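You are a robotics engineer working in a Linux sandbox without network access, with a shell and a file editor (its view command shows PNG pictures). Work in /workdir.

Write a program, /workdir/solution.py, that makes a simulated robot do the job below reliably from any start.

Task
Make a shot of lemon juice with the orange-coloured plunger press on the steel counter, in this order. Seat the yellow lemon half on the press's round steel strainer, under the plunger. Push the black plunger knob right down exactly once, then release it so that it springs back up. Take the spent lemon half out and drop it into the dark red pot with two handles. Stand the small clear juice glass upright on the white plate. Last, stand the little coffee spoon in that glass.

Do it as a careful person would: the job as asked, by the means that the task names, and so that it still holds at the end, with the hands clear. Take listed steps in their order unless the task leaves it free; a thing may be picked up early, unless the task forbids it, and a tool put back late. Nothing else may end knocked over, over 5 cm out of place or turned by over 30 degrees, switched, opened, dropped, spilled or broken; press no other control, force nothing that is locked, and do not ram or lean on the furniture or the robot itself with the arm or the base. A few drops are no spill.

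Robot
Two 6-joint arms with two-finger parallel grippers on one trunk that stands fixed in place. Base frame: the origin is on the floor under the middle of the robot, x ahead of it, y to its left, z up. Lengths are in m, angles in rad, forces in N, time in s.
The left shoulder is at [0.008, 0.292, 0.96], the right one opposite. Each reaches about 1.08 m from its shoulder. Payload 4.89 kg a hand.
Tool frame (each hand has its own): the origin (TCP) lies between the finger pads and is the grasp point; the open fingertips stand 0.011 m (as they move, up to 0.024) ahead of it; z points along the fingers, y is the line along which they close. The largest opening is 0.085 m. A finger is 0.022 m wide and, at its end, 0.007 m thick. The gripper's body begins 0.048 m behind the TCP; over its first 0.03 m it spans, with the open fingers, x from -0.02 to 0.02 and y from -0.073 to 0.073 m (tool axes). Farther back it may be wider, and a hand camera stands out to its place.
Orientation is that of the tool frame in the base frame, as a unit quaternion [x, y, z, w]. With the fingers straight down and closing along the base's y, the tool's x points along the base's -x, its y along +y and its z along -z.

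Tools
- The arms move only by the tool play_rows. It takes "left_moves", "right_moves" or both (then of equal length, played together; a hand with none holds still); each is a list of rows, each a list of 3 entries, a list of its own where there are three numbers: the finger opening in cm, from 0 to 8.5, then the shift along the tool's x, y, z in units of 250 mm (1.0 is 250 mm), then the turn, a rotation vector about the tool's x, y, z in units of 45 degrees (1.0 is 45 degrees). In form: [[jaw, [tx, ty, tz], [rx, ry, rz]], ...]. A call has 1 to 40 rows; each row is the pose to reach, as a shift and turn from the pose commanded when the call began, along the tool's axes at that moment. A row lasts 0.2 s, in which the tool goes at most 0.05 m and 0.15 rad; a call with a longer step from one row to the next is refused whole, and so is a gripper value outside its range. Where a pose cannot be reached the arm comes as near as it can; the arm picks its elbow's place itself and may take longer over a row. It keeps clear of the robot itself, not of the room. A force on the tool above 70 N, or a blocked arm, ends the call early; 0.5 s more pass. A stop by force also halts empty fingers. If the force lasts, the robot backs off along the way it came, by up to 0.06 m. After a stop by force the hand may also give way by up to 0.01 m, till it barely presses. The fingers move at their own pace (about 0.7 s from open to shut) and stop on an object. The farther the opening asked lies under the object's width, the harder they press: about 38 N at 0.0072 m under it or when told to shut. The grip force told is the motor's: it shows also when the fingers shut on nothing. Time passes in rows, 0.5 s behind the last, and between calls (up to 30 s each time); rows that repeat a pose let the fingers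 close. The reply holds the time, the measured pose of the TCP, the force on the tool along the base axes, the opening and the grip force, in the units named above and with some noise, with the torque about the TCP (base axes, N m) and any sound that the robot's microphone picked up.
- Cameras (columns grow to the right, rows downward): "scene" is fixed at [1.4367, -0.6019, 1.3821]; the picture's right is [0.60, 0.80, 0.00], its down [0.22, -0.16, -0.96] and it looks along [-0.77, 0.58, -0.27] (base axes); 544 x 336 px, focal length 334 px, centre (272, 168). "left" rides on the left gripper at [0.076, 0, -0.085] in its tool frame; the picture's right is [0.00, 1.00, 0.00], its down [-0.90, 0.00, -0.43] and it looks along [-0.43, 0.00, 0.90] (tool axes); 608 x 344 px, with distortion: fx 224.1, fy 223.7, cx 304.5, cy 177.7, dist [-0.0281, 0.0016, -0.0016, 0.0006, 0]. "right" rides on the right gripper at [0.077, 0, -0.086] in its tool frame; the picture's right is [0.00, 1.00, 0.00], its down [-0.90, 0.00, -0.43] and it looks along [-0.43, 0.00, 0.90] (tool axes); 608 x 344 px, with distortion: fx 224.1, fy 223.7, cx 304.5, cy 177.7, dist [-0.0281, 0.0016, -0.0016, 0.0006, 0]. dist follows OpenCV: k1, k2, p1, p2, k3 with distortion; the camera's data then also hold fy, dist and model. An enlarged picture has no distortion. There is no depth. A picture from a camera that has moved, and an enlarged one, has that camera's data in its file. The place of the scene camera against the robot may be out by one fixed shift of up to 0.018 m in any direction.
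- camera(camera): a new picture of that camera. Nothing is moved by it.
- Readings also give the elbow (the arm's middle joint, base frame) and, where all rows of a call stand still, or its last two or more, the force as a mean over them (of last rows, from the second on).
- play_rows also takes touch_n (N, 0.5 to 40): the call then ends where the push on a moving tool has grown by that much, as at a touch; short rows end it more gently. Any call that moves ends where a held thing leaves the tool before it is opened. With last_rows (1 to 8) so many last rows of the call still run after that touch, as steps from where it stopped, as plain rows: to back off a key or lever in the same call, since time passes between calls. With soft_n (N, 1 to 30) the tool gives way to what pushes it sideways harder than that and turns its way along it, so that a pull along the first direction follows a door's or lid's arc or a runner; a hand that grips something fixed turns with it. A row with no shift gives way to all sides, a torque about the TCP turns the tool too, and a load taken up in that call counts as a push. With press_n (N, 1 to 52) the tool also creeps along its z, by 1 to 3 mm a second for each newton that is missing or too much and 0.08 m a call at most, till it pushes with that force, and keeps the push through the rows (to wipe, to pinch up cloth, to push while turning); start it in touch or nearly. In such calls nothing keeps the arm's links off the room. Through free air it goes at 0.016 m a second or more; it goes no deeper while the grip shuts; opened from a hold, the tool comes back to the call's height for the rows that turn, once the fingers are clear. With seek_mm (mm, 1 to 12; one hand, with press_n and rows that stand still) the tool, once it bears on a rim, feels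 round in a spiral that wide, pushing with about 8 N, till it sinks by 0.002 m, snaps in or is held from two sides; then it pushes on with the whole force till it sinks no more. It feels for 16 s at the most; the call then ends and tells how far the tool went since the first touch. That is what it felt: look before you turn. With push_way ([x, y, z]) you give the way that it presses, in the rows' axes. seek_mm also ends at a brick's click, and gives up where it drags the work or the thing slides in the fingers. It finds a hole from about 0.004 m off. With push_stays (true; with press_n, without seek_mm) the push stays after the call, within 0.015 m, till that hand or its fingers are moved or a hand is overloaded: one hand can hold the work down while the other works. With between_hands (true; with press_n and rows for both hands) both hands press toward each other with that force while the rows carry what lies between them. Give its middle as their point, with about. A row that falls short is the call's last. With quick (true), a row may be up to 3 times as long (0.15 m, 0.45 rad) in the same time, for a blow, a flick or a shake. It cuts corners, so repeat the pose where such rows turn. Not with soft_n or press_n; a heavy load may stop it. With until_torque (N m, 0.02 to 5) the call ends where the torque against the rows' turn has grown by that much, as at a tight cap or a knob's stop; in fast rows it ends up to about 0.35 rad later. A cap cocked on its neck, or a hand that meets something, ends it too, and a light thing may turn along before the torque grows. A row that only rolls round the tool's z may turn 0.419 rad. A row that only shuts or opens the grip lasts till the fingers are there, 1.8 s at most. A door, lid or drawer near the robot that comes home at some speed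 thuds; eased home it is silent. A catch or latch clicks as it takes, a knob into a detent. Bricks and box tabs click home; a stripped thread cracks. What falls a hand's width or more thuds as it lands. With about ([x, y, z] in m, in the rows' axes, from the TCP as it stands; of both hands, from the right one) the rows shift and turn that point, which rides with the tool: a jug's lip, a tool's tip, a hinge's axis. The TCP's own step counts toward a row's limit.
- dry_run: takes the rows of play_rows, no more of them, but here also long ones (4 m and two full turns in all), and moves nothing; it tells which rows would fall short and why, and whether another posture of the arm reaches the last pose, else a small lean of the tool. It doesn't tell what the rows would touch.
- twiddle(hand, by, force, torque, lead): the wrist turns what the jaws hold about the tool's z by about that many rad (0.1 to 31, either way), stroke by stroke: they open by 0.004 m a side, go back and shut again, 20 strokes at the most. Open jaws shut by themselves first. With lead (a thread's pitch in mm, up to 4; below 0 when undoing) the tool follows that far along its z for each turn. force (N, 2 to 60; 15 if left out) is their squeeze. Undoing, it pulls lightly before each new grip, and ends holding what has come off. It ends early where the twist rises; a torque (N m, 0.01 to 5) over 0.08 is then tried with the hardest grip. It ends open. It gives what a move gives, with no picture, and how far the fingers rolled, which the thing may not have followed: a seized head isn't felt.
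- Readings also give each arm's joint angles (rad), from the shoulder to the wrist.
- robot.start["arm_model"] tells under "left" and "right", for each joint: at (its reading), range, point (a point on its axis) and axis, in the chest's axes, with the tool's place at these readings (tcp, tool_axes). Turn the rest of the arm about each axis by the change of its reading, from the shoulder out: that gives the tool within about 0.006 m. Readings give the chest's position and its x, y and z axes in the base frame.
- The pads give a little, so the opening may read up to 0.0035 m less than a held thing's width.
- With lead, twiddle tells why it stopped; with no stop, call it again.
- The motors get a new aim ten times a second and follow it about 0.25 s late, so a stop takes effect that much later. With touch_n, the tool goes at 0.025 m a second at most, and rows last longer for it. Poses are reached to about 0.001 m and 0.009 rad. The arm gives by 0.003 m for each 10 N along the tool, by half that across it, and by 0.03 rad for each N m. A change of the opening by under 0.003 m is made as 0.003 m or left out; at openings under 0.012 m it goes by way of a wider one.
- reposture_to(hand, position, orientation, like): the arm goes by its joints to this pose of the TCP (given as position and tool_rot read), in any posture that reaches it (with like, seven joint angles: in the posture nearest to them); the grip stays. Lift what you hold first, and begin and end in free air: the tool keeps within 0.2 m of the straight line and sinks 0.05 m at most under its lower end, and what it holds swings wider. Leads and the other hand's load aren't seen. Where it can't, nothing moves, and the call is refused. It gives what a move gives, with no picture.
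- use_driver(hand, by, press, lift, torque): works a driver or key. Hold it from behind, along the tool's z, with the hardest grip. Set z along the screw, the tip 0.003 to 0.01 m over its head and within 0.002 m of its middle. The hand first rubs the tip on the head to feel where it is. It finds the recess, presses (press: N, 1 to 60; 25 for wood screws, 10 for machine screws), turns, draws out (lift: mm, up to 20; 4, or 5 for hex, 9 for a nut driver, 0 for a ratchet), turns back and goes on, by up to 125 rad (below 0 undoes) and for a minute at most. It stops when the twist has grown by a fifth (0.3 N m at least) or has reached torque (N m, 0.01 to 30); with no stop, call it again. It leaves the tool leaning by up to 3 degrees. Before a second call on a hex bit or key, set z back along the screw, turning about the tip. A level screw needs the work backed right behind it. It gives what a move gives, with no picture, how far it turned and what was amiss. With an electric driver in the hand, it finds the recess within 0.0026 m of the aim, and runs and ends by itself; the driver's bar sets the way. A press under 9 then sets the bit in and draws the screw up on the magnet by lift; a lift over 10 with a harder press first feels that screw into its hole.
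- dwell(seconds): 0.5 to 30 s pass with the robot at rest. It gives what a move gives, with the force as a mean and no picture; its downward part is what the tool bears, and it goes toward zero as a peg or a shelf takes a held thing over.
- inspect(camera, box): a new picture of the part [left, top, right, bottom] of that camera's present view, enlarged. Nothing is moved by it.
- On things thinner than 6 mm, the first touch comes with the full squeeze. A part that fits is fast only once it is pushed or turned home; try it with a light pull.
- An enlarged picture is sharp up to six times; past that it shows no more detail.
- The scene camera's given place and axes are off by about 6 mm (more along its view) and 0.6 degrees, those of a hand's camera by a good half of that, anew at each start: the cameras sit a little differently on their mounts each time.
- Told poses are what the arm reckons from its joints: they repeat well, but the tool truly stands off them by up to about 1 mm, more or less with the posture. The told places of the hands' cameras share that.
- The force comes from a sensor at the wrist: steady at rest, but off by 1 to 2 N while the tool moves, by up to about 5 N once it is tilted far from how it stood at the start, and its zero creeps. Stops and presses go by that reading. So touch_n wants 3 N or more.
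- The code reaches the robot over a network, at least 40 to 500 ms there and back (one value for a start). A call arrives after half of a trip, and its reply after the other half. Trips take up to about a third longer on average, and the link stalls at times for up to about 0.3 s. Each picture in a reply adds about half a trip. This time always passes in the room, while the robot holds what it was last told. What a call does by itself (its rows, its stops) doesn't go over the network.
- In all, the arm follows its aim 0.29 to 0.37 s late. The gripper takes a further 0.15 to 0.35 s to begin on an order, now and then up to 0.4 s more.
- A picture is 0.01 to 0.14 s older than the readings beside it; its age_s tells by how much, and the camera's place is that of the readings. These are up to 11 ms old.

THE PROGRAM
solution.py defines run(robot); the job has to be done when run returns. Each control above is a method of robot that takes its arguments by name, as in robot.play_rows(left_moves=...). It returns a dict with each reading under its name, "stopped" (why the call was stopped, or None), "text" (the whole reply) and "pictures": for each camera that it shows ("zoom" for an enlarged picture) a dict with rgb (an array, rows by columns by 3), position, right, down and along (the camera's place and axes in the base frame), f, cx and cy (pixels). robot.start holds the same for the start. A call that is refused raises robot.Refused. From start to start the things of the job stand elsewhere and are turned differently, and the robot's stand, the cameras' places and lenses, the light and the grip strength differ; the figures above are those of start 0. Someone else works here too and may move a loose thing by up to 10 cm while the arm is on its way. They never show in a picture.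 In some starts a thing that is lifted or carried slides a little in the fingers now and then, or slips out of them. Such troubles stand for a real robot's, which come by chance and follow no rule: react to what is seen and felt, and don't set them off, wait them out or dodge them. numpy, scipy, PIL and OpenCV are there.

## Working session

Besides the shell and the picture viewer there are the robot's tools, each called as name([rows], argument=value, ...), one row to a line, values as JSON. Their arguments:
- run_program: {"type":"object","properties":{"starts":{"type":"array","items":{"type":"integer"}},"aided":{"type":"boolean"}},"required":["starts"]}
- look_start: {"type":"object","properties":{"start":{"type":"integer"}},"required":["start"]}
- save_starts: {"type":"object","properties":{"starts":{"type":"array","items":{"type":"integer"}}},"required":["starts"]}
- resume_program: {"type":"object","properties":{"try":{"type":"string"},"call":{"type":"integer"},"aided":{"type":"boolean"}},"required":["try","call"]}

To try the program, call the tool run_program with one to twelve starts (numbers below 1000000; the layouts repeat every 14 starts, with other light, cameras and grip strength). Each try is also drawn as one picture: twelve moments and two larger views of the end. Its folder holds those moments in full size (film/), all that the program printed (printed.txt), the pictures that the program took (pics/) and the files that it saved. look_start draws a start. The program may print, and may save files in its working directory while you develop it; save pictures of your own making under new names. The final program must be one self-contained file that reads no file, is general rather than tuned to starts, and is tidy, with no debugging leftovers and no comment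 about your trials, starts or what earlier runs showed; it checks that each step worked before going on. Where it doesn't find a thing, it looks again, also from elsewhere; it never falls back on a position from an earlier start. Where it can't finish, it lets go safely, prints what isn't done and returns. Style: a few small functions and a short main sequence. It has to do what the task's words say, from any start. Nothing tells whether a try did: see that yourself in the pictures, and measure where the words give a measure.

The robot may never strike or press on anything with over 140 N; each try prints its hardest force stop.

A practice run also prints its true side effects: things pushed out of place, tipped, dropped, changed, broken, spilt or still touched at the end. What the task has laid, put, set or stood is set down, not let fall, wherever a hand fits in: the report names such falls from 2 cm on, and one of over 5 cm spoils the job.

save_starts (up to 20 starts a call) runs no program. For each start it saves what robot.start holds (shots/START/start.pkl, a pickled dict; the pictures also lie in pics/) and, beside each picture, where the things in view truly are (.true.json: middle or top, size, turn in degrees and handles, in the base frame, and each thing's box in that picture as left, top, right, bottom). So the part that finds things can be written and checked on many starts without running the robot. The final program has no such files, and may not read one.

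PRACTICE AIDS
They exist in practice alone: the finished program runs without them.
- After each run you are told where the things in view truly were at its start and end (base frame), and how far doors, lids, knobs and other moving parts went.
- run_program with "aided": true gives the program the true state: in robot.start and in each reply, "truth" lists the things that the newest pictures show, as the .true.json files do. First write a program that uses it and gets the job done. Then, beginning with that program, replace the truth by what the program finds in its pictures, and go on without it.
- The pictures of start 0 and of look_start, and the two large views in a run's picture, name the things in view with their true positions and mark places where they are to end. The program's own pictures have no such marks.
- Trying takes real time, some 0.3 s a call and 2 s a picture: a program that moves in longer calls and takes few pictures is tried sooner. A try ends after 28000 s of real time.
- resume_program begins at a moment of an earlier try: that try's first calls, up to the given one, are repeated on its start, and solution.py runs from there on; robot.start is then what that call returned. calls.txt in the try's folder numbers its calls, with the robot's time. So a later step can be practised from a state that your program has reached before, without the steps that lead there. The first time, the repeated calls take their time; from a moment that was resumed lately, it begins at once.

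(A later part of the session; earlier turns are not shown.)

```bash
cd /workdir && cat dev/p2_aided.py && cat dev/p3_steps.py
```

```text
# ---------------------------------------------------------------- stand-in for seeing
import pickle
NAMES = {'press': 'citrus press strainer', 'pot': 'enamel pot', 'plate': 'serving platter', 'lemon': 'lemon half',
         'glass': 'small glass', 'spoon': 'coffee spoon'}
TRUTH, COUNT = {}, [0]


def log(arm, reply, goal, options):
    print(f"  t={reply['t']:.1f} {arm.side} p={arm.p.round(4)} err={((arm.p - goal[0]) * 1000).round(1)} F={arm.force.round(1)} w={arm.width} g={arm.squeeze}",
          options or '', (reply['stopped'] or '')[:110], [l for l in reply['text'].split('\n') if 'heard' in l or 'out of reach' in l] or '')
    return reply


class Picture:
    def __init__(self, data, arm, reply):
        self.data, self.arm = data, arm
        for t in ([] if TRUTH else arm.robot.start.get('truth', [])) + reply.get('truth', []):
            TRUTH[t['name']] = t
        self.seen = [t['name'] for t in reply.get('truth', [])]

    def dump(self, label):
        COUNT[0] += 1
        arm = self.arm
        pickle.dump(dict(pic=self.data, truth=dict(TRUTH), seen=self.seen, p=arm.p, R=arm.R, width=arm.width, side=arm.side, label=label),
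                    open(f'{COUNT[0]:02d}_{label}.pkl', 'wb'))


def finder(name):
    def find(picture, places, reach):
        picture.dump(name)
        t = TRUTH.get(NAMES[name])
        if t is None:
            return None
        print('PIC', COUNT[0], name, picture.arm.side, t.get('centre', t.get('top')), t.get('tilt'), t.get('yaw'), NAMES[name] in picture.seen)
        if name == 'spoon':
            return np.r_[at(t['centre'], t['foot_top_z'][0]), t['yaw'] * DEG]
        return at(t['top'], BASE_TOP) if name == 'press' else at(t['centre'], t['foot_top_z'][0])
    return find


FINDERS = {name: finder(name) for name in NAMES}


def has_juice(picture, glass):
    picture.dump('juice')
    return True


def lemon_in_pot(picture, pot):
    picture.dump('inpot')
    return apart(TRUTH['lemon half']['centre'], pot) < 0.1


def knob_is_up(picture, press):
    picture.dump('knob')
    print('knob', TRUTH['citrus press plunger']['now'])
    return True


def spoon_in_glass(picture, glass):
    picture.dump('stood')
    return TRUTH['coffee spoon']['tilt'] > 45


# ---------------------------------------------------------------- both arms and what they know

class Cell:
    def __init__(self, robot):
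        self.robot, self.places, self.pushed = robot, {}, False
        self.arms = Arm(robot, 'right'), Arm(robot, 'left')

    def other(self, arm):
        return self.arms[arm is self.arms[0]]

    def best(self, way, choices, outline, flips=(False,), but=None):
        """The arm, posture and choice whose way, a list of poses, has the least risk and strain."""
        places = {name: place for name, place in self.places.items() if name != but}
        plans = []
        for arm, flipped, choice in product([arm for arm in self.arms if arm.holds()] or self.arms, flips, choices):
            poses = way(*choice)
            angles = [arm.inverse(pose, flipped) for pose in poses]
            if all(q is not None for q in angles):
                _, _, bend, _, turn, roll = np.abs(angles).T
                strain = np.mean(0.3 * (turn - np.pi / 2) ** 2 + 0.3 / bend + 0.01 * roll) + (0.2 + 2 * arm.holds()) * (flipped != arm.flipped)
                plans.append((strain + risk(arm, flipped, poses[:1] + route(poses, 0.04, 0.3), places, outline), arm, flipped, choice))
        cost, *plan = min(plans, key=lambda plan: plan[0], default=[np.inf])
        if cost == np.inf:
            raise Trouble('there is no clear way to reach it')
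        poses = way(*plan[2]); risk(*plan[:2], poses[:1] + route(poses, 0.04, 0.3), places, outline)  # DEV
        print('plan', (plan[0].side, plan[1], np.round(np.array(plan[2]) / DEG).tolist()), round(cost, 2), GAPS.round(3))  # DEV
        return plan

    def travel(self, arm, pose):
        """Go through free air by the joints, drawing the arm in if the direct way is not clear."""
        goal = arm.inverse(pose, arm.flipped)
        if goal is None:
            raise Trouble('a pose is out of reach')
        ways = [arm.swing(*stations, goal) for stations in (
            [], [drawn_in(goal)], [drawn_in(arm.q)], [drawn_in(arm.q), drawn_in(goal)])]
        costs = [0.01 * len(way) + risk(arm, arm.flipped, way[1:-1] or way, self.places, hand_outline(arm.jaw)) for way in ways]
        if min(costs) == np.inf:
            raise Trouble('the way is not clear')
        way = ways[np.argmin(costs)]; risk(arm, arm.flipped, way[1:-1] or way, self.places, hand_outline(arm.jaw))  # DEV
        print('travel', np.argmin(costs), GAPS.round(3))  # DEV
        arm.play(ways[np.argmin(costs)])
        arm.go(pose)

    def park(self, arm, flipped=False):
        """Stand in front of the counter with the camera on it."""
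        def rest(flipped):
            if flipped:
                return np.array([0.5, -0.35, 1.3]) * arm.mirror, aim(15 * DEG * arm.mirror[1], 20 * DEG)
            return np.array([0.47, -0.4, 1.3]) * arm.mirror, aim(20 * DEG * arm.mirror[1], 56 * DEG, -1)

        arm.prepare(OPEN)
        if np.linalg.norm(arm.p - rest(arm.flipped)[0]) > 0.01:
            self.travel(arm, rest(arm.flipped))
        if arm.flipped != flipped:
            p, R = rest(flipped)
            arm.read(self.robot.reposture_to(hand=arm.side, position=p.tolist(), orientation=Rot.from_matrix(R).as_quat().tolist(),
                                             like=np.insert(arm.inverse((p, R), flipped), 2, 0).tolist()))

    def bring(self, arm, flipped, pose, jaw=OPEN):
        self.park(self.other(arm))
        if arm.flipped != flipped:
            self.park(arm, flipped)
        arm.prepare(jaw)
        self.travel(arm, pose)

    def view(self, target, azimuth, elevation, away):
        """Point a camera at the target from near the given direction; returns that arm."""
        def way(turn, camera):
            R = aim(azimuth + turn, elevation - camera * 15 * DEG, camera)
            return [(target - away * aim(azimuth + turn, elevation)[:, 2] - R @ EYE, R)]

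        arm, flipped, choice = self.best(way, list(product((0, -15 * DEG, 15 * DEG), (-1, 1))), WHOLE_HAND)
        self.bring(arm, flipped, way(*choice)[0])
        return arm

    def sees(self, name, arm, near=True):
        """Look for a thing near its last place, or on the whole counter, and note where it is."""
        near = near and name in self.places
        picture = arm.picture(self.places[name][:3] if near else None)
        place = FINDERS[name](picture, self.places, 0.125 if near else None)
        if place is not None:
            self.places[name] = place
        return place is not None

    def look(self, name, arm):
        """Find a thing anew without moving; tells how far it is from where it was believed to be."""
        before = self.places[name]
        if not (self.sees(name, arm) or self.sees(name, self.other(arm))):
            raise Trouble(f'the {name} is not where it was')
        return apart(self.places[name], before)

    def search(self, name):
        """Find a thing from the parking places or else from closer by."""
        for near, arm in product((True, False), self.arms[::-1] if name == 'pot' else self.arms):
            self.park(arm)
            if self.sees(name, arm, near):
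                return
        middle = self.places.get('press', np.array([0.88, 0, COUNTER])) - 0.08 * AHEAD
        spots = [self.places[name][:3]] * (name in self.places) + [middle + [0, y, 0] for y in (-0.4, -0.15, 0.15, 0.4)]
        for spot in spots:
            if self.sees(name, self.view(spot, 0, 55 * DEG, 0.4), False):
                return
        raise Trouble(f'the {name} cannot be found')

    def reach(self, name, way, choices, outline, jaw, flips=(False,)):
        """Go to the first pose of the best way and look from there, until the thing lies as the way expects."""
        for _ in range(3):
            arm, flipped, choice = self.best(way, choices, outline, flips, but=name)
            self.bring(arm, flipped, way(*choice)[0], jaw)
            if self.look(name, arm) < 0.015:
                return arm, choice
        raise Trouble(f'the {name} does not stay in one place')

    def let_go(self):
        """Set down whatever is held, back away and park."""
        for arm in self.arms:
            if arm.holds():
                arm.go((at(arm.p, COUNTER), arm.R), step=0.005, touch_n=4)
                arm.grip(min(OPEN, arm.width + 0.02))
            if arm.p[0] > 0.52:
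                arm.shift(0.01 * UP - 0.1 * arm.R[:, 2], step=0.005, touch_n=10)
            self.park(arm)


# ---------------------------------------------------------------- handling the glass

def glass_path(start, end, press):
    """Places of the glass's foot: it passes under the funnel from the front, between the bolts, and over the plate's rim."""
    high, sliding = PLATE_RIM + 0.012, at(press, BASE_TOP + 0.002)

    def exit_from(place):
        if apart(place, press) < 0.06:
            return [at(place, sliding[2]), sliding - 0.055 * AHEAD, at(press - 0.105 * AHEAD, high)]
        between = heading(bearing(place - press)) - AHEAD
        return [at(place, high), at(press + 0.13 * heading(bearing(between)), high)]

    if max(apart(start, press), apart(end, press)) < 0.06:
        return [start, at(start, sliding[2]), at(end, sliding[2]), end]
    return [start, *exit_from(start), *exit_from(end)[::-1], end]


def carry_glass(cell, goal, height):
    """Take the glass by its sides and stand it on the middle of the press's base or of the plate."""
    def way(azimuth, pitch, turn):
        feet = glass_path(cell.places['glass'], at(cell.places[goal], height), cell.places['press'])
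        turns = [0] * (len(feet) - 2) + [turn] * 2
        poses = [(foot + 0.066 * UP - 0.008 * heading(azimuth + t), aim(azimuth + t, pitch)) for foot, t in zip(feet, turns)]
        return [moved(poses[0], -0.11 * heading(azimuth)), *poses, moved(poses[-1], 0.005 * UP - 0.08 * heading(azimuth + turn))]

    turns = (0,) if goal == 'press' else (0, -25 * DEG, 25 * DEG)
    choices = list(product(AZIMUTHS, (8 * DEG, 15 * DEG, 28 * DEG), turns))
    arm, choice = cell.reach('glass', way, choices, WHOLE_HAND, OPEN, (True, False))
    ready, grasp, *path, over, _, _ = way(*choice)
    arm.go(moved(grasp, 0.55 * (ready[0] - grasp[0])))
    arm.creep(grasp, slack=0.006)
    arm.grip(0.04)
    if not arm.holds(0.052):
        raise Trouble('the glass is not in the fingers')
    arm.creep(*path[:3], *([] if path[3:] else [over]))
    arm.go(*path[3:], over, step=0.012)
    if goal == 'plate' and cell.look('plate', arm) > 0.015:
        arm.go(way(*choice)[-3], step=0.01)
        cell.look('plate', arm)
    over, stand, away = way(*choice)[-3:]
    arm.go(over, step=0.01)
    if not arm.go(moved(stand, -0.006 * UP), step=0.002, touch_n=3) or arm.p[2] > stand[0][2] + 0.012 or not arm.holds(0.052):
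        print('NO PROPER TOUCH')  # DEV
    arm.grip(OPEN)
    cell.places['glass'] = at(cell.places[goal], height)
    arm.go(away, step=0.015)
    cell.look('glass', arm)


# ---------------------------------------------------------------- handling the lemon

def lemon_poses(place, azimuth):
    """Poses before, over and at a lemon; the fingertips' low corners pinch it at its cut edge."""
    on_strainer = place[2] > GRATE - 0.01
    R, ahead = aim(azimuth, (31 if on_strainer else 37) * DEG), heading(azimuth)
    pinch = place + 0.002 * (ahead + UP) - R @ [-0.011, 0, tip_reach(2 * LEMON_R)], R
    if on_strainer:
        return [moved(pinch, 0.016 * UP - 0.115 * ahead), moved(pinch, 0.016 * UP - 0.004 * ahead), pinch]
    return [moved(pinch, 0.08 * UP - 0.04 * ahead), moved(pinch, 0.035 * UP), pinch]


def take_lemon(cell, ends):
    """Pick the lemon up so that the hand can go on to one of the ends; returns the arm and the end's choice."""
    def way(azimuth, *choice):
        before, over, pinch = lemon_poses(cell.places['lemon'], azimuth)
        end = ends(*choice)
        return [before, over, pinch, over, before, (at(before[0], max(before[0][2], end[0][0][2])), before[1]), *end]

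    choices = [(first, second) for first, second in product(AZIMUTHS, AZIMUTHS) if abs(first - second) < 45 * DEG]
    arm, choice = cell.reach('lemon', way, choices, WITHOUT_FINGERS, 0.074)
    before, over, pinch, _, _, raised, *_ = way(*choice)
    arm.go(moved(over, 0.4 * (before[0] - over[0])))
    arm.creep(over)
    if arm.go(pinch, step=0.003, touch_n=3):
        arm.shift(0.002 * UP)
    for jaw in (0.048, 0.044, 0.04):
        arm.grip(jaw)
        if arm.squeeze > 9:
            break
    arm.go(over, step=0.006)
    arm.go(before, raised, step=0.02)
    if not arm.holds(0.035):
        raise Trouble('the lemon is not in the fingers')
    return arm, choice[1:]


# ---------------------------------------------------------------- the steps

def find_the_things(cell):
    for name in ('press', 'plate', 'pot', 'lemon'):
        cell.search(name)
    arm = cell.view(cell.places['press'], 15 * DEG, 45 * DEG, 0.3)
    if not (cell.sees('press', arm) and cell.sees('glass', arm, False)):
        cell.search('glass')


def glass_is_centred(cell):
    return apart(cell.places['glass'], cell.places['press']) < 0.012


def put_the_glass_under_the_spout(cell):
    if not glass_is_centred(cell):
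        carry_glass(cell, 'press', BASE_TOP)
    if not glass_is_centred(cell):
        raise Trouble('the glass stands beside the spout')


def lemon_is_seated(cell):
    return np.linalg.norm(cell.places['lemon'] - at(cell.places['press'], GRATE)) < 0.01


def seat_the_lemon(cell):
    def ends(azimuth):
        return lemon_poses(at(cell.places['press'], GRATE), azimuth)

    if lemon_is_seated(cell):
        return
    arm, choice = take_lemon(cell, ends)
    before, over, seat = ends(*choice)
    arm.go(before, moved(over, 0.4 * (before[0] - over[0])), step=0.025)
    arm.creep(over)
    arm.go(seat, step=0.0015, touch_n=3)
    arm.grip(0.074)
    cell.places['lemon'] = at(cell.places['press'], GRATE)
    arm.go(moved(over, 0.15 * (before[0] - over[0])), before, step=0.015)
    cell.look('lemon', arm)
    if not lemon_is_seated(cell):
        raise Trouble('the lemon does not lie on the middle of the strainer')


def bear_down(arm):
    """Push the knob down as hard as the wrist allows, easing sideways with it; returns how far it went."""
    free = arm.force
    if not arm.shift(-0.04 * UP, step=0.003, touch_n=3):
        raise Trouble('the knob was not met')
    top = arm.p[2]
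    arm.shift(-0.058 * UP, step=0.008)
    for _ in range(20):
        push = arm.force - free
        if np.linalg.norm(arm.force) > 62 or top - arm.p[2] > STROKE:
            break
        arm.shift(0.0003 * push * [1, 1, 0] - min(0.008, (66 - arm.force[2]) / 2500) * UP, step=0.002)
    for _ in range(2):  # DEV
        arm.read(arm.robot.dwell(seconds=1.5))
        print('dwell', arm.p.round(4), arm.force)  # DEV
    return top - arm.p[2]


def push_the_plunger(cell):
    knob = at(cell.places['press'], KNOB_TOP)

    def way(azimuth, pitch):
        R = aim(azimuth, pitch, -1)
        over = knob + 0.025 * UP - R @ [0.011, 0, tip_reach(0)], R
        return [moved(over, -0.1 * heading(azimuth)), over, moved(over, -0.13 * UP)]

    if cell.pushed:
        return
    arm, flipped, choice = cell.best(way, list(product(AZIMUTHS, (15 * DEG, 25 * DEG))), WITHOUT_FINGERS)
    ready, over, _ = way(*choice)
    cell.bring(arm, flipped, ready, 0.0)
    arm.go(over)
    watcher = cell.other(arm)
    cell.look('glass', watcher)
    cell.look('lemon', watcher)
    if not (glass_is_centred(cell) and lemon_is_seated(cell)):
        arm.go(ready)
        put_the_glass_under_the_spout(cell)
        seat_the_lemon(cell)
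        raise Trouble('the glass or the lemon had been moved')
    cell.pushed = True
    stroke = bear_down(arm)
    knob_is_up(watcher.picture(knob), knob)  # DEV
    arm.shift(0.05 * UP, step=0.01)
    arm.go(over, ready, step=0.02)
    print('stroke', stroke)  # DEV
    if not has_juice(watcher.picture(cell.places['glass'], 0.1), cell.places['glass']) or not knob_is_up(watcher.picture(knob), knob):
        raise Trouble('no juice')


def drop_the_lemon_into_the_pot(cell):
    def ends(azimuth):
        inside = at(cell.places['pot'], COUNTER + 0.062) + 0.03 * heading(azimuth), aim(azimuth, 65 * DEG)
        return [moved(inside, 0.125 * UP - 0.01 * heading(azimuth)), inside]

    cell.search('pot')
    arm, choice = take_lemon(cell, ends)
    for _ in range(3):
        arm.go(ends(*choice)[0], step=0.025)
        if cell.look('pot', arm) < 0.01:
            break
    above, inside = ends(*choice)
    arm.creep(inside, slack=0.05)
    arm.grip(0.074)
    arm.go(above, step=0.025)
    if not lemon_in_pot(arm.picture(cell.places['pot']), cell.places['pot']):
        raise Trouble('the lemon is not in the pot')
    del cell.places['lemon']


def stand_the_glass_on_the_plate(cell):
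    cell.search('plate')
    carry_glass(cell, 'plate', PLATE_FLOOR)
    if apart(cell.places['glass'], cell.places['plate']) > 0.04:
        raise Trouble('the glass does not stand on the plate')


def take_spoon(cell):
    """Pinch the end of the handle from above; returns the arm and, in its tool frame, the spoon's tip and direction."""
    def way(camera):
        along = heading(cell.places['spoon'][3])
        end = cell.places['spoon'][:3] - (SPOON_LENGTH / 2 - 0.013) * along
        shoulder = SHOULDER * [1, -np.sign(end[1]), 1]
        outward, lean = heading(bearing(end - shoulder)), np.clip((apart(end, shoulder) - 0.87) / 0.22, 0, 0.5)
        R = Rot.from_rotvec(lean * np.cross(outward, UP)).as_matrix() @ aim(bearing(along), 90 * DEG, camera)
        pinch = end - tip_reach(0.025) * R[:, 2] + 0.012 * np.sin(lean) * UP, R
        return [moved(pinch, 0.06 * UP - 0.025 * outward), pinch, moved(pinch, 0.16 * UP - 0.08 * outward)]

    cell.search('spoon')
    arm, choice = cell.reach('spoon', way, [(1,), (-1,)], WITHOUT_FINGERS, OPEN)
    ready, pinch, raised = way(*choice)
    arm.jaw = 0.025
    arm.go(moved(pinch, 0.012 * UP))
    arm.go(moved(pinch, -0.004 * UP), step=0.001, touch_n=3)
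    arm.shift(0.001 * UP)
    arm.grip(0.0)
    spoon, along = cell.places['spoon'][:3], heading(cell.places['spoon'][3])
    tip = arm.R.T @ (spoon + SPOON_LENGTH / 2 * along + 0.005 * UP - arm.p)
    arm.go(ready, raised, step=0.015)
    arm.picture().dump('held')  # DEV
    if not arm.holds():
        raise Trouble('the spoon is not in the fingers')
    return arm, tip, arm.R.T @ along


def stand_the_spoon_in_the_glass(cell):
    arm, tip, along = take_spoon(cell)

    def way(azimuth):
        R = aim(azimuth, np.arcsin(along[2]) + 17 * DEG, -np.sign(along[0]))
        stand = cell.places['glass'] + GLASS_FLOOR * UP - 0.008 * heading(azimuth) - R @ tip, R
        over = moved(stand, 0.135 * UP + 0.006 * heading(azimuth))
        return [over, moved(over, -0.04 * UP), stand, moved(stand, 0.04 * UP - 0.08 * heading(azimuth))]

    _, flipped, choice = cell.best(way, [(azimuth,) for azimuth in AZIMUTHS], WITHOUT_FINGERS, (False, True))
    cell.bring(arm, flipped, way(*choice)[0])
    if cell.look('glass', arm) > 0.015:
        arm.go(way(*choice)[0], step=0.02)
        cell.look('glass', arm)
    over, mouth, stand, away = way(*choice)
    arm.go(over, mouth, step=0.015)
    arm.go(moved(stand, -0.003 * UP), step=0.003, touch_n=3)
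    if arm.p[2] > stand[0][2] + 0.015:
        arm.go(over, step=0.015)
        raise Trouble('the spoon does not go into the glass')
    arm.grip(0.025)
    arm.go(away, step=0.015)
    if not spoon_in_glass(arm.picture(cell.places['glass'] + 0.05 * UP, 0.1), cell.places['glass']):
        raise Trouble('the spoon does not stand in the glass')
    cell.park(arm)
    for a in cell.arms:  # DEV
        spoon_in_glass(a.picture(cell.places['glass'] + 0.05 * UP, 0.1), cell.places['glass'])  # DEV


def attempt(cell, step, thing):
    """Try a step a few times, looking for its thing again after each failure."""
    for tried in range(3):
        try:
            if tried and thing:
                cell.search(thing)
            step(cell)
            return True
        except (Trouble, cell.robot.Refused) as trouble:
            print(f"{step.__name__.replace('_', ' ')}: {trouble}")
            cell.let_go()
    return False


def run(robot):
    cell = Cell(robot)
    steps = [(find_the_things, None), (put_the_glass_under_the_spout, 'glass'), (seat_the_lemon, 'lemon'), (push_the_plunger, None),
             (drop_the_lemon_into_the_pot, 'lemon'), (stand_the_glass_on_the_plate, 'glass'), (stand_the_spoon_in_the_glass, None)]
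    while steps and (print('==', steps[0][0].__name__) or attempt(cell, *steps[0])):
        steps.pop(0)
    for step, _ in steps:
        print('Not done:', step.__name__.replace('_', ' '))
```

```bash
cd /workdir && ls runs runs/015_start1 runs/015_start8 runs/015_start0; cat pk.py; cat mont.py; grep -n "dwell\|stroke\|knob" runs/015_start*/printed.txt | head -40
```

```text
runs:
002_start10
002_start8
003_start10
004_start0
005_start0
006_start0
007_start0
008_start0
009_start0
009_start8
010_start0
011_start0
012_start0
012_start8
013_start0
014_start1
015_start0
015_start1
015_start8

runs/015_start0:
01_press.pkl
02_plate.pkl
03_pot.pkl
04_lemon.pkl
05_press.pkl
06_glass.pkl
07_glass.pkl
08_glass.pkl
09_lemon.pkl
10_lemon.pkl
11_lemon.pkl
12_lemon.pkl
13_lemon.pkl
calls.txt
film
film.png
pics
printed.txt
solution.py

runs/015_start1:
01_press.pkl
02_plate.pkl
03_pot.pkl
04_lemon.pkl
05_press.pkl
06_glass.pkl
07_lemon.pkl
08_lemon.pkl
09_glass.pkl
10_lemon.pkl
11_knob.pkl
12_juice.pkl
13_knob.pkl
14_pot.pkl
15_lemon.pkl
16_pot.pkl
17_inpot.pkl
18_plate.pkl
19_glass.pkl
20_plate.pkl
21_glass.pkl
22_spoon.pkl
23_spoon.pkl
24_held.pkl
25_glass.pkl
26_stood.pkl
27_stood.pkl
28_stood.pkl
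calls.txt
film
film.png
pics
printed.txt
solution.py

runs/015_start8:
01_press.pkl
02_plate.pkl
03_pot.pkl
04_lemon.pkl
05_press.pkl
06_glass.pkl
07_glass.pkl
08_glass.pkl
09_lemon.pkl
10_lemon.pkl
11_glass.pkl
12_lemon.pkl
13_knob.pkl
14_juice.pkl
15_knob.pkl
16_pot.pkl
17_lemon.pkl
18_pot.pkl
19_inpot.pkl
20_plate.pkl
21_glass.pkl
22_plate.pkl
23_glass.pkl
24_spoon.pkl
25_spoon.pkl
26_held.pkl
27_glass.pkl
28_stood.pkl
29_stood.pkl
30_stood.pkl
calls.txt
film
film.png
pics
printed.txt
solution.py
import sys,pickle
from PIL import Image, ImageDraw
out=sys.argv[1]; cols=int(sys.argv[2]); fs=sys.argv[3:]
W=Image.new('RGB',(608*cols,344*((len(fs)+cols-1)//cols)))
for k,f in enumerate(fs):
    im=Image.fromarray(pickle.load(open(f,'rb'))['pic']['rgb']).resize((608,344)); ImageDraw.Draw(im).text((3,3),f.replace('runs/',''),fill=(255,0,255))
    W.paste(im,(608*(k%cols),344*(k//cols)))
W.save(out)
import sys
from PIL import Image
out=sys.argv[1]; cols=int(sys.argv[2]); fs=sys.argv[3:]
ims=[Image.open(f).convert('RGB') for f in fs]
w=max(i.width for i in ims); h=max(i.height for i in ims)
W=Image.new('RGB',(w*cols,h*((len(ims)+cols-1)//cols)))
for k,i in enumerate(ims): W.paste(i,(w*(k%cols),h*(k//cols)))
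W.save(out)
runs/015_start1/printed.txt:62:dwell [0.759  0.0475 1.2354] [ 1.4  1.1 63.1]
runs/015_start1/printed.txt:63:dwell [0.759  0.0474 1.2354] [ 1.4  0.8 63.1]
runs/015_start1/printed.txt:64:knob 0.0734
runs/015_start1/printed.txt:67:stroke 0.07040000000000002
runs/015_start1/printed.txt:68:knob -0.0
runs/015_start8/printed.txt:90:dwell [0.9588 0.0972 1.2342] [ 5.4 -2.1 63.8]
runs/015_start8/printed.txt:91:dwell [0.9588 0.0973 1.2342] [ 5.4 -2.5 63.9]
runs/015_start8/printed.txt:92:knob 0.0744
runs/015_start8/printed.txt:95:stroke 0.07410000000000005
runs/015_start8/printed.txt:96:knob -0.0
```

```bash
cd /workdir && cat runs/015_start0/printed.txt | cut -c1-230 | sed -n 1,200p
```

```text
== find_the_things
travel 0 [0.407 0.397]
  t=5.2 right p=[ 0.4575 -0.2937  1.3343] err=[-0.7 -0.2  0.4] F=[-0.2  0.8  0.3] w=0.0853 g=0.0   
  t=8.6 right p=[ 0.4707 -0.3996  1.2999] err=[ 0.7  0.4 -0.1] F=[ 1.  -0.1  0.4] w=0.0853 g=0.0   
  t=9.6 right p=[ 0.4701 -0.4005  1.2999] err=[ 0.1 -0.5 -0.1] F=[1.3 0.7 0.5] w=0.0853 g=0.1   
PIC 1 press right [0.88, 0.04, 1.034] None 90.0 True
PIC 2 plate right [0.739, -0.167, 0.894] 0 -83.0 True
travel 0 [0.377 0.418]
  t=15.3 left p=[0.4579 0.3265 1.3102] err=[ 0.  -0.3  0.2] F=[-1.9  1.2  0.4] w=0.0853 g=0.1   
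  t=17.7 left p=[0.4703 0.4001 1.3001] err=[0.3 0.1 0.1] F=[-1.8  1.2  0.5] w=0.0853 g=0.1   
  t=18.7 left p=[0.47   0.4002 1.3006] err=[0.  0.2 0.6] F=[-2.4  0.8  0.7] w=0.0853 g=0.1   
PIC 3 pot left [0.774, 0.434, 0.94] 0 -40.0 True
PIC 4 lemon right [0.744, -0.206, 0.902] 0 -83.0 True
plan ('right', False, [15.0, 57.0]) 0.21 [0.071 0.119]
travel 0 [0.084 0.127]
  t=24.4 right p=[ 0.7116 -0.2915  1.1704] err=[ 1.2 -1.   0.9] F=[1.3 0.6 0.2] w=0.0853 g=0.0   
  t=29.2 right p=[ 0.728  -0.0479  0.995 ] err=[0.6 0.2 0.6] F=[2.5 0.8 1.1] w=0.0853 g=0.0   
  t=30.2 right p=[ 0.7281 -0.0482  0.9946] err=[ 0.7 -0.1  0.2] F=[2.  0.6 0.3] w=0.0853 g=0.1   
PIC 5 press right [0.88, 0.04, 1.034] None 90.0 True
PIC 6 glass right [0.923, 0.05, 0.942] 0 -157.0 True
== put_the_glass_under_the_spout
plan ('left', True, [-30.0, 15.0, 0.0]) 1.42 [0.007 0.062]
travel 0 [0.088 0.134]
  t=36.2 right p=[ 0.6863 -0.3202  1.1947] err=[-0.6  0.   0.2] F=[1.6 0.2 0. ] w=0.0853 g=0.1   
  t=40.8 right p=[ 0.4701 -0.3995  1.3003] err=[0.1 0.5 0.3] F=[1.7 0.2 0.4] w=0.0853 g=0.1   
  t=41.8 right p=[ 0.4704 -0.3995  1.3001] err=[0.4 0.5 0.1] F=[1.3 0.2 0.3] w=0.0853 g=0.1   
travel 0 [0.043 0.068]
  t=50.8 left p=[0.7659 0.2452 1.1021] err=[0.5 0.1 0.6] F=[-3.5  2.4  0.5] w=0.0853 g=0.0   
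  t=53.5 left p=[0.8209 0.1091 0.9582] err=[0.1 0.1 0.2] F=[-4.   2.9  0.5] w=0.0853 g=0.1   
  t=54.6 left p=[0.8207 0.1094 0.9579] err=[-0.1  0.4 -0.1] F=[-3.6  2.9  0.7] w=0.0853 g=0.1   
PIC 7 glass left [0.923, 0.05, 0.942] 0 -157.0 True
  t=55.9 left p=[0.8639 0.084  0.9574] err=[ 0.2 -0.2 -0.6] F=[-3.8  2.7  1. ] w=0.0853 g=0.1   
  t=59.3 left p=[0.9164 0.054  0.9584] err=[0.3 0.  0.4] F=[-3.6  3.2  0.5] w=0.0853 g=0.0 {'touch_n': 6}  
  t=61.5 left p=[0.9163 0.054  0.9585] err=[-0.1  0.   0.1] F=[-4.2  3.1  1. ] w=0.0619 g=38.2   
  t=64.3 left p=[0.8729 0.0441 0.9596] err=[-0.2  0.1 -0.4] F=[-3.6  2.8 -1.1] w=0.0619 g=38.2 {'touch_n': 6}  
  t=65.2 left p=[0.8729 0.044  0.9601] err=[-0.2  0.   0.1] F=[-3.5  2.9 -1.2] w=0.0619 g=37.9   
  t=66.2 left p=[0.8731 0.044  0.9601] err=[0.  0.  0.1] F=[-3.7  2.4 -1. ] w=0.0619 g=37.5   
  t=67.7 left p=[0.8737 0.0439 0.9585] err=[ 0.6 -0.1  6.5] F=[-3.4  2.8  0.6] w=0.0619 g=37.9 {'touch_n': 3} stopped in row 4 (left hand): the force on the tool changed by as much as was asked; the commanded pose now li 
  t=69.7 left p=[0.8737 0.0439 0.9585] err=[0. 0. 0.] F=[-3.4  2.8  0.6] w=0.0848 g=0.0   
  t=71.7 left p=[0.8032 0.0845 0.9633] err=[-0.6  0.5  0.3] F=[-3.7  2.9  0.7] w=0.0848 g=0.0   
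PIC 8 glass left [0.88, 0.04, 0.942] 0 -157.0 True
== seat_the_lemon
plan ('right', False, [30.0, 40.0]) 0.66 [0.011 0.112]
travel 0 [0.045 0.097]
  t=78.2 left p=[0.6281 0.3366 1.2303] err=[ 1.5  1.6 -1.8] F=[-3.2  2.2  0.4] w=0.0848 g=0.0   
  t=81.0 left p=[0.4996 0.3504 1.3007] err=[-0.4  0.4  0.7] F=[-2.9  1.4  0. ] w=0.0848 g=0.1   
  t=82.0 left p=[0.5005 0.3497 1.2998] err=[ 0.5 -0.3 -0.2] F=[-3.4  1.7 -0.1] w=0.0848 g=0.2   
travel 0 [0.067 0.2  ]
  t=91.1 right p=[ 0.6747 -0.3513  1.1379] err=[0.2 0.5 0.5] F=[1.6 0.7 0.3] w=0.0744 g=0.1   
  t=95.1 right p=[ 0.7027 -0.2305  0.9915] err=[ 0.1 -0.6 -0.6] F=[2.1 0.5 1. ] w=0.0744 g=0.0   
  t=96.1 right p=[ 0.7034 -0.2299  0.9927] err=[ 0.8 -0.   0.6] F=[1.5 0.4 0.6] w=0.0744 g=0.1   
PIC 9 lemon right [0.744, -0.206, 0.902] 0 -83.0 True
  t=97.4 right p=[ 0.7222 -0.2177  0.9643] err=[-1.2  0.2 -0.8] F=[2.  0.7 0.3] w=0.0744 g=0.1   
  t=99.2 right p=[ 0.738  -0.2098  0.9472] err=[0.7 0.1 0.1] F=[2.  1.  0.5] w=0.0741 g=0.1 {'touch_n': 6}  
  t=102.4 right p=[ 0.7375 -0.2098  0.9123] err=[0.2 0.1 0.2] F=[2.1 1.2 0.7] w=0.0744 g=0.0 {'touch_n': 3}  
  t=104.6 right p=[ 0.7375 -0.2099  0.9124] err=[ 0.  -0.1  0.1] F=[2.  1.1 0.3] w=0.052 g=13.1   
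  t=106.6 right p=[ 0.7368 -0.2096  0.9471] err=[-0.5  0.3 -0. ] F=[ 2.5  1.  -0.1] w=0.052 g=13.5   
  t=108.2 right p=[ 0.7027 -0.2303  1.003 ] err=[  0.1  -0.4 -69. ] F=[ 2.7  1.  -0.2] w=0.0476 g=0.0  stopped in row 5 (right hand): the held thing left the tool; the commanded pose is now the measured one 
seat the lemon: stopped in row 5 (right hand): the held thing left the tool
  t=113.4 right p=[ 0.6336 -0.2706  1.0731] err=[ 0.  -0.1  0. ] F=[2.3 1.2 0.1] w=0.0476 g=0.1 {'touch_n': 10}  
travel 0 [0.16  0.315]
  t=118.7 right p=[ 0.5746 -0.3871  1.2219] err=[-0.1  0.1 -0.2] F=[1.9 0.3 0. ] w=0.0853 g=0.0   
  t=122.3 right p=[ 0.4699 -0.4     1.3   ] err=[-0.1  0.  -0. ] F=[ 1.8  0.7 -0.1] w=0.0853 g=0.1   
  t=123.2 right p=[ 0.4698 -0.3999  1.3   ] err=[-0.2  0.1  0. ] F=[1.8 0.6 0.1] w=0.0853 g=0.1   
PIC 10 lemon right [0.731, -0.212, 0.902] 0 -95.0 True
plan ('right', False, [20.0, 40.0]) 0.63 [0.011 0.113]
travel 0 [0.066 0.213]
  t=129.8 right p=[ 0.6635 -0.3561  1.1341] err=[-0.7 -0.8 -1.8] F=[2.  0.1 0.8] w=0.0744 g=0.0   
  t=134.0 right p=[ 0.6858 -0.2282  0.9922] err=[-0.3  0.1  0.1] F=[2.3 0.7 0. ] w=0.0744 g=0.0   
  t=135.0 right p=[ 0.6867 -0.2287  0.992 ] err=[ 0.6 -0.4 -0.1] F=[2.6 0.8 0.7] w=0.0744 g=0.1   
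PIC 11 lemon right [0.731, -0.212, 0.902] 0 -95.0 True
  t=136.3 right p=[ 0.7086 -0.2196  0.9652] err=[-0.1  0.5  0.1] F=[1.7 0.3 0.1] w=0.0744 g=0.2   
  t=138.1 right p=[ 0.7235 -0.2155  0.9474] err=[-0.2 -0.8  0.3] F=[2.4 0.3 0.1] w=0.0744 g=0.1 {'touch_n': 6}  
  t=141.4 right p=[ 0.7243 -0.2142  0.9137] err=[0.6 0.5 1.6] F=[2.7 0.5 1.5] w=0.0744 g=0.3 {'touch_n': 3} stopped in row 12 (right hand): the force on the tool changed by as much as was asked; the commanded pose now  
  t=142.4 right p=[ 0.7243 -0.2145  0.9159] err=[ 0.  -0.3  0.2] F=[2.3 0.3 0.5] w=0.0744 g=0.1   
  t=144.6 right p=[ 0.7242 -0.2145  0.9159] err=[-0.1  0.   0. ] F=[2.2 0.2 0.2] w=0.0504 g=8.3   
  t=146.6 right p=[ 0.7242 -0.2145  0.9158] err=[ 0.   0.  -0.1] F=[2.3 0.3 0.2] w=0.0489 g=19.9   
  t=148.6 right p=[ 0.7231 -0.2146  0.9466] err=[-0.6  0.1 -0.5] F=[2.2 0.2 0.3] w=0.0489 g=19.6   
  t=150.9 right p=[ 0.6863 -0.228   1.0723] err=[0.2 0.3 0.3] F=[ 2.5  0.4 -0.4] w=0.0489 g=20.9   
  t=153.7 right p=[ 0.8015 -0.0239  1.0721] err=[-33.8 -26.4   0.1] F=[1.7 1.3 0.6] w=0.0445 g=0.0  stopped in row 11 (right hand): the held thing left the tool; the commanded pose is now the measured one 
seat the lemon: stopped in row 11 (right hand): the held thing left the tool
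  t=158.8 right p=[ 0.7366 -0.0785  1.1343] err=[ 0.2  0.5 -0. ] F=[2.1 1.3 0. ] w=0.0445 g=0.0 {'touch_n': 10}  
travel 0 [0.149 0.25 ]
  t=164.2 right p=[ 0.6374 -0.3324  1.2606] err=[ 0.4 -0.2 -0.1] F=[ 2.   0.6 -0.6] w=0.0848 g=0.2   
  t=168.2 right p=[ 0.47   -0.4004  1.2999] err=[ 0.  -0.4 -0.1] F=[ 2.   0.1 -0.1] w=0.0848 g=0.1   
  t=169.1 right p=[ 0.4701 -0.4003  1.3   ] err=[ 0.1 -0.3  0. ] F=[ 1.8  0.2 -0.4] w=0.0848 g=0.0   
PIC 12 lemon right [0.79, -0.04, 0.906] 29 -76.0 True
plan ('left', False, [-40.0, -30.0]) 1.17 [0.007 0.033]
travel 1 [0.044 0.077]
  t=175.8 left p=[0.5589 0.2271 1.2569] err=[ 0.2 -0.1  0.5] F=[-2.9  2.   0.5] w=0.0741 g=0.0   
  t=181.0 left p=[0.6209 0.03   1.1657] err=[-0.6 -0.6  0.6] F=[-3.7  2.5  1.1] w=0.0741 g=0.0   
  t=184.6 left p=[ 0.7536 -0.0089  0.9793] err=[0.2 0.4 0.2] F=[-3.3  2.3  1.1] w=0.0741 g=0.0   
  t=185.6 left p=[ 0.754  -0.0097  0.9789] err=[ 0.6 -0.4 -0.2] F=[-3.3  2.3  1.2] w=0.0741 g=0.0   
PIC 13 lemon left [0.79, -0.04, 0.906] 29 -76.0 True
  t=186.9 left p=[ 0.7719 -0.0247  0.9529] err=[0.1 0.  0.8] F=[-3.6  2.9  1.2] w=0.0741 g=0.0   
  t=188.7 left p=[ 0.7834 -0.0352  0.9332] err=[-0.7 -0.2 -0.9] F=[-3.2  2.7  1.4] w=0.0741 g=0.1 {'touch_n': 6}  
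  t=190.4 left p=[ 0.7835 -0.035   0.9249] err=[-0.6  0.  25.8] F=[-3.5  1.8  2.2] w=0.0741 g=0.1 {'touch_n': 3} stopped in row 5 (left hand): the force on the tool changed by as much as was asked; the commanded pose now li 
  t=191.4 left p=[ 0.7833 -0.035   0.9269] err=[-0.2  0.  -0. ] F=[-3.3  2.3  1. ] w=0.0741 g=0.0   
  t=193.4 left p=[ 0.7836 -0.0348  0.9271] err=[0.3 0.2 0.2] F=[-3.1  2.3  0.8] w=0.0481 g=0.1   
  t=195.0 left p=[ 0.7836 -0.0348  0.9271] err=[0. 0. 0.] F=[-3.5  2.3  1.1] w=0.0439 g=0.0   
  t=196.6 left p=[ 0.7836 -0.0348  0.9271] err=[0. 0. 0.] F=[-3.4  2.3  1. ] w=0.04 g=0.0   
  t=197.7 left p=[ 0.7845 -0.0357  0.9342] err=[ 0.4 -0.7  0.1] F=[-3.5  2.5  0.7] w=0.04 g=0.0   
  t=200.3 left p=[ 0.7536 -0.009   1.0716] err=[ 0.2  0.3 -0.4] F=[-3.   2.5  0.7] w=0.04 g=0.0   
seat the lemon: the lemon is not in the fingers
  t=205.5 left p=[0.6927 0.0421 1.1416] err=[ 0.2 -0.1 -0.3] F=[-3.5  2.2  1. ] w=0.04 g=0.2 {'touch_n': 10}  
travel 0 [0.107 0.231]
  t=210.8 left p=[0.6123 0.3217 1.2606] err=[ 0.2  1.  -0.3] F=[-2.3  1.4  0.4] w=0.0853 g=0.1   
  t=214.6 left p=[0.4692 0.3995 1.2997] err=[-0.8 -0.5 -0.3] F=[-2.4  0.9  0. ] w=0.0853 g=0.1   
  t=215.6 left p=[0.4699 0.4005 1.2998] err=[-0.1  0.5 -0.2] F=[-2.2  0.9  0.2] w=0.0853 g=0.0   
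Not done: seat the lemon
Not done: push the plunger
Not done: drop the lemon into the pot
Not done: stand the glass on the plate
Not done: stand the spoon in the glass
```

```bash
cd /workdir && sed -n 44,72p runs/015_start1/printed.txt | cut -c1-200; sed -n 74,98p runs/015_start8/printed.txt | cut -c1-200; cat shots/0/pics/000_scene.true.json | head -c 6000
```

```text
  t=67.2 right p=[ 0.4709 -0.4002  1.2993] err=[ 0.9 -0.2 -0.7] F=[ 3.7  0.3 -1. ] w=0.0847 g=0.0   
  t=68.1 right p=[ 0.4698 -0.3995  1.3008] err=[-0.2  0.5  0.8] F=[ 3.8  1.  -1.2] w=0.0851 g=0.1   
travel 0 [0.078 0.246]
  t=73.2 left p=[0.6712 0.1716 1.3336] err=[ 0.6 -0.1 -0.7] F=[ 1.9 -0.1  3.7] w=0.0 g=26.2   
  t=75.0 left p=[0.6672 0.0815 1.3369] err=[0.3 0.3 0.1] F=[1.6 0.1 3.9] w=0.0 g=26.6   
  t=75.9 left p=[0.6674 0.0816 1.3367] err=[ 0.5  0.4 -0.1] F=[1.9 0.3 4.1] w=0.0 g=26.2   
  t=77.1 left p=[0.7606 0.0468 1.337 ] err=[-0.3 -0.2  0.2] F=[1.7 0.1 4.3] w=0.0 g=26.3   
PIC 9 glass right [0.78, 0.04, 0.942] 0 -90.0 True
PIC 10 lemon right [0.779, 0.04, 1.047] 0 -148.0 True
  t=80.6 left p=[0.7604 0.047  1.3058] err=[-0.2  0.2  8.8] F=[2.9 0.  6.2] w=0.0 g=23.0 {'touch_n': 3} stopped in row 13 (left hand): the force on the tool changed by as much as was asked; the comman
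  t=82.8 left p=[0.7601 0.0473 1.2526] err=[-0.3  0.3  4.8] F=[ 2.   0.  14.5] w=0.0 g=23.2   
  t=84.5 left p=[0.7598 0.0472 1.2458] err=[-0.4 -0.1  1.2] F=[ 3.   0.3 17.9] w=0.0 g=23.1   
  t=86.2 left p=[0.7596 0.0474 1.2442] err=[-0.6  0.1  6.4] F=[ 6.  -3.4 28.7] w=0.0 g=23.2   
  t=87.9 left p=[0.7593 0.0474 1.2427] err=[-1.6  1.1  6.5] F=[ 5.7  0.1 40.3] w=0.0 g=23.1   
  t=89.5 left p=[0.759  0.0475 1.2398] err=[-1.5  0.1  5.1] F=[ 5.  -1.5 49.6] w=0.0 g=22.9   
  t=91.0 left p=[0.7589 0.0475 1.2371] err=[-1.1  0.5  3.9] F=[ 7.5 -2.5 57.8] w=0.0 g=22.5   
  t=92.1 left p=[0.7591 0.0475 1.236 ] err=[-1.5  0.8  2.2] F=[ 3.2 -0.1 61.3] w=0.0 g=23.1   
  t=93.0 left p=[0.7589 0.0475 1.2355] err=[-0.6  0.1  1.4] F=[ 2.8  0.4 63. ] w=0.0 g=23.2   
dwell [0.759  0.0475 1.2354] [ 1.4  1.1 63.1]
dwell [0.759  0.0474 1.2354] [ 1.4  0.8 63.1]
knob 0.0734
  t=99.1 left p=[0.7667 0.045  1.2574] err=[  7.7  -2.4 -28. ] F=[-3.   1.  13.5] w=0.0 g=22.5   
  t=101.8 left p=[0.67   0.0797 1.3335] err=[ 3.1 -1.5 -3.3] F=[ 2.3 -0.5  3.8] w=0.0 g=26.8   
stroke 0.07040000000000002
knob -0.0
== drop_the_lemon_into_the_pot
travel 0 [0.088 0.242]
  t=107.3 left p=[0.5313 0.384  1.3091] err=[0.  0.3 1.5] F=[0.7 0.4 2. ] w=0.0847 g=0.1   
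  t=109.0 left p=[0.471  0.3992 1.3003] err=[ 1.  -0.8  0.3] F=[0.9 0.8 1.8] w=0.0847 g=0.0   
  t=149.3 left p=[0.8664 0.1313 1.3386] err=[-0.5  0.1  1.8] F=[ 2.4 -1.1 -1.5] w=0.0 g=17.7   
  t=150.3 left p=[0.8675 0.1308 1.3369] err=[ 0.6 -0.4  0.1] F=[ 2.9 -0.5 -1.2] w=0.0 g=17.6   
  t=151.8 left p=[0.9608 0.0968 1.3365] err=[-0.1 -0.2 -0.3] F=[ 2.3 -0.9 -2.1] w=0.0 g=18.1   
PIC 11 glass right [0.979, 0.092, 0.942] 0 12.0 True
PIC 12 lemon right [0.981, 0.09, 1.047] 0 88.0 True
  t=155.5 left p=[0.9605 0.0969 1.3083] err=[-0.3  0.1 11.8] F=[ 3.3 -1.1  0.2] w=0.0 g=19.7 {'touch_n': 3} stopped in row 12 (left hand): the force on the tool changed by as much as was asked; the co
  t=157.9 left p=[0.9602 0.0969 1.2561] err=[-0.3  0.   5.8] F=[ 4.  -1.7  8.5] w=0.0 g=19.7   
  t=159.6 left p=[0.9598 0.0969 1.2485] err=[-0.9  0.2  0.4] F=[ 4.3 -1.4  9.1] w=0.0 g=20.3   
  t=161.4 left p=[0.9597 0.097  1.2451] err=[-0.7  0.3  4.6] F=[ 3.6 -1.4 15. ] w=0.0 g=20.4   
  t=163.1 left p=[0.9596 0.097  1.2439] err=[-0.5  0.1  6.8] F=[ 8.9 -1.3 26. ] w=0.0 g=19.6   
  t=164.9 left p=[0.9594 0.097  1.2423] err=[-2.2  0.1  6.4] F=[ 7.3 -2.1 36.1] w=0.0 g=20.0   
  t=166.6 left p=[0.9592 0.097  1.2395] err=[-1.7  0.4  5.2] F=[ 8.1 -2.4 46.3] w=0.0 g=19.5   
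  t=168.4 left p=[0.959  0.0972 1.237 ] err=[-1.9  0.6  5.4] F=[ 6.4 -1.7 54.6] w=0.0 g=20.2   
  t=169.8 left p=[0.9589 0.097  1.2358] err=[-1.3  0.   3.4] F=[ 6.4 -1.2 58.2] w=0.0 g=19.7   
  t=171.0 left p=[0.9591 0.0972 1.2352] err=[-1.   0.3  2.5] F=[ 4.4 -0.3 61.2] w=0.0 g=19.7   
  t=172.1 left p=[0.9588 0.0972 1.2343] err=[-0.9 -0.2  1. ] F=[ 5.1 -2.5 64. ] w=0.0 g=20.4   
dwell [0.9588 0.0972 1.2342] [ 5.4 -2.1 63.8]
dwell [0.9588 0.0973 1.2342] [ 5.4 -2.5 63.9]
knob 0.0744
  t=178.7 left p=[0.9692 0.0952 1.2491] err=[ 10.4  -2.1 -35.1] F=[-3.6 -0.7  8.8] w=0.0 g=19.8   
  t=181.7 left p=[0.8717 0.1297 1.3302] err=[ 4.8 -1.5 -6.6] F=[ 3.3 -1.2 -1.8] w=0.0 g=17.8   
stroke 0.07410000000000005
knob -0.0
== drop_the_lemon_into_the_pot
travel 0 [0.095 0.263]
{"time_s": 0.0, "things": [{"name": "lemon half", "centre": [0.744, -0.206, 0.902], "size": [0.058, 0.058, 0.027], "yaw": -83.0, "tilt": 0, "foot_top_z": [0.889, 0.916], "box": [225, 254, 246, 271]}, {"name": "citrus press strainer", "top": [0.88, 0.04, 1.034], "size": [0.06, 0.06], "yaw": 90.0}, {"name": "citrus press plunger", "centre": [0.88, 0.04, 1.193], "moves": "slides", "axis": [0.0, 0.0, -1.0], "now": -0.0, "shut_open": [0.0, 0.086], "box": [326, 109, 360, 182]}, {"name": "enamel pot", "centre": [0.774, 0.434, 0.94], "size": [0.29, 0.2, 0.12], "yaw": -40.0, "tilt": 0, "foot_top_z": [0.88, 1.0], "box": [361, 176, 422, 226]}, {"name": "small glass", "centre": [0.923, 0.05, 0.942], "size": [0.066, 0.066, 0.1], "yaw": -157.0, "tilt": 0, "foot_top_z": [0.892, 0.992], "box": [342, 223, 362, 268]}, {"name": "serving platter", "centre": [0.739, -0.167, 0.894], "size": [0.22, 0.209, 0.028], "yaw": -83.0, "tilt": 0, "foot_top_z": [0.88, 0.908], "box": [206, 235, 287, 278]}, {"name": "coffee spoon", "centre": [0.716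, -0.408, 0.885], "size": [0.119, 0.025, 0.01], "yaw": 67.0, "tilt": 0, "foot_top_z": [0.88, 0.89], "box": [130, 282, 182, 295]}]}
```

```bash
cd /workdir && python pk.py /tmp/a.png 3 $(ls runs/015_start8/*.pkl | head -15) && python pk.py /tmp/b.png 3 $(ls runs/015_start8/*.pkl | tail -15)
```

```text
(no output)
```

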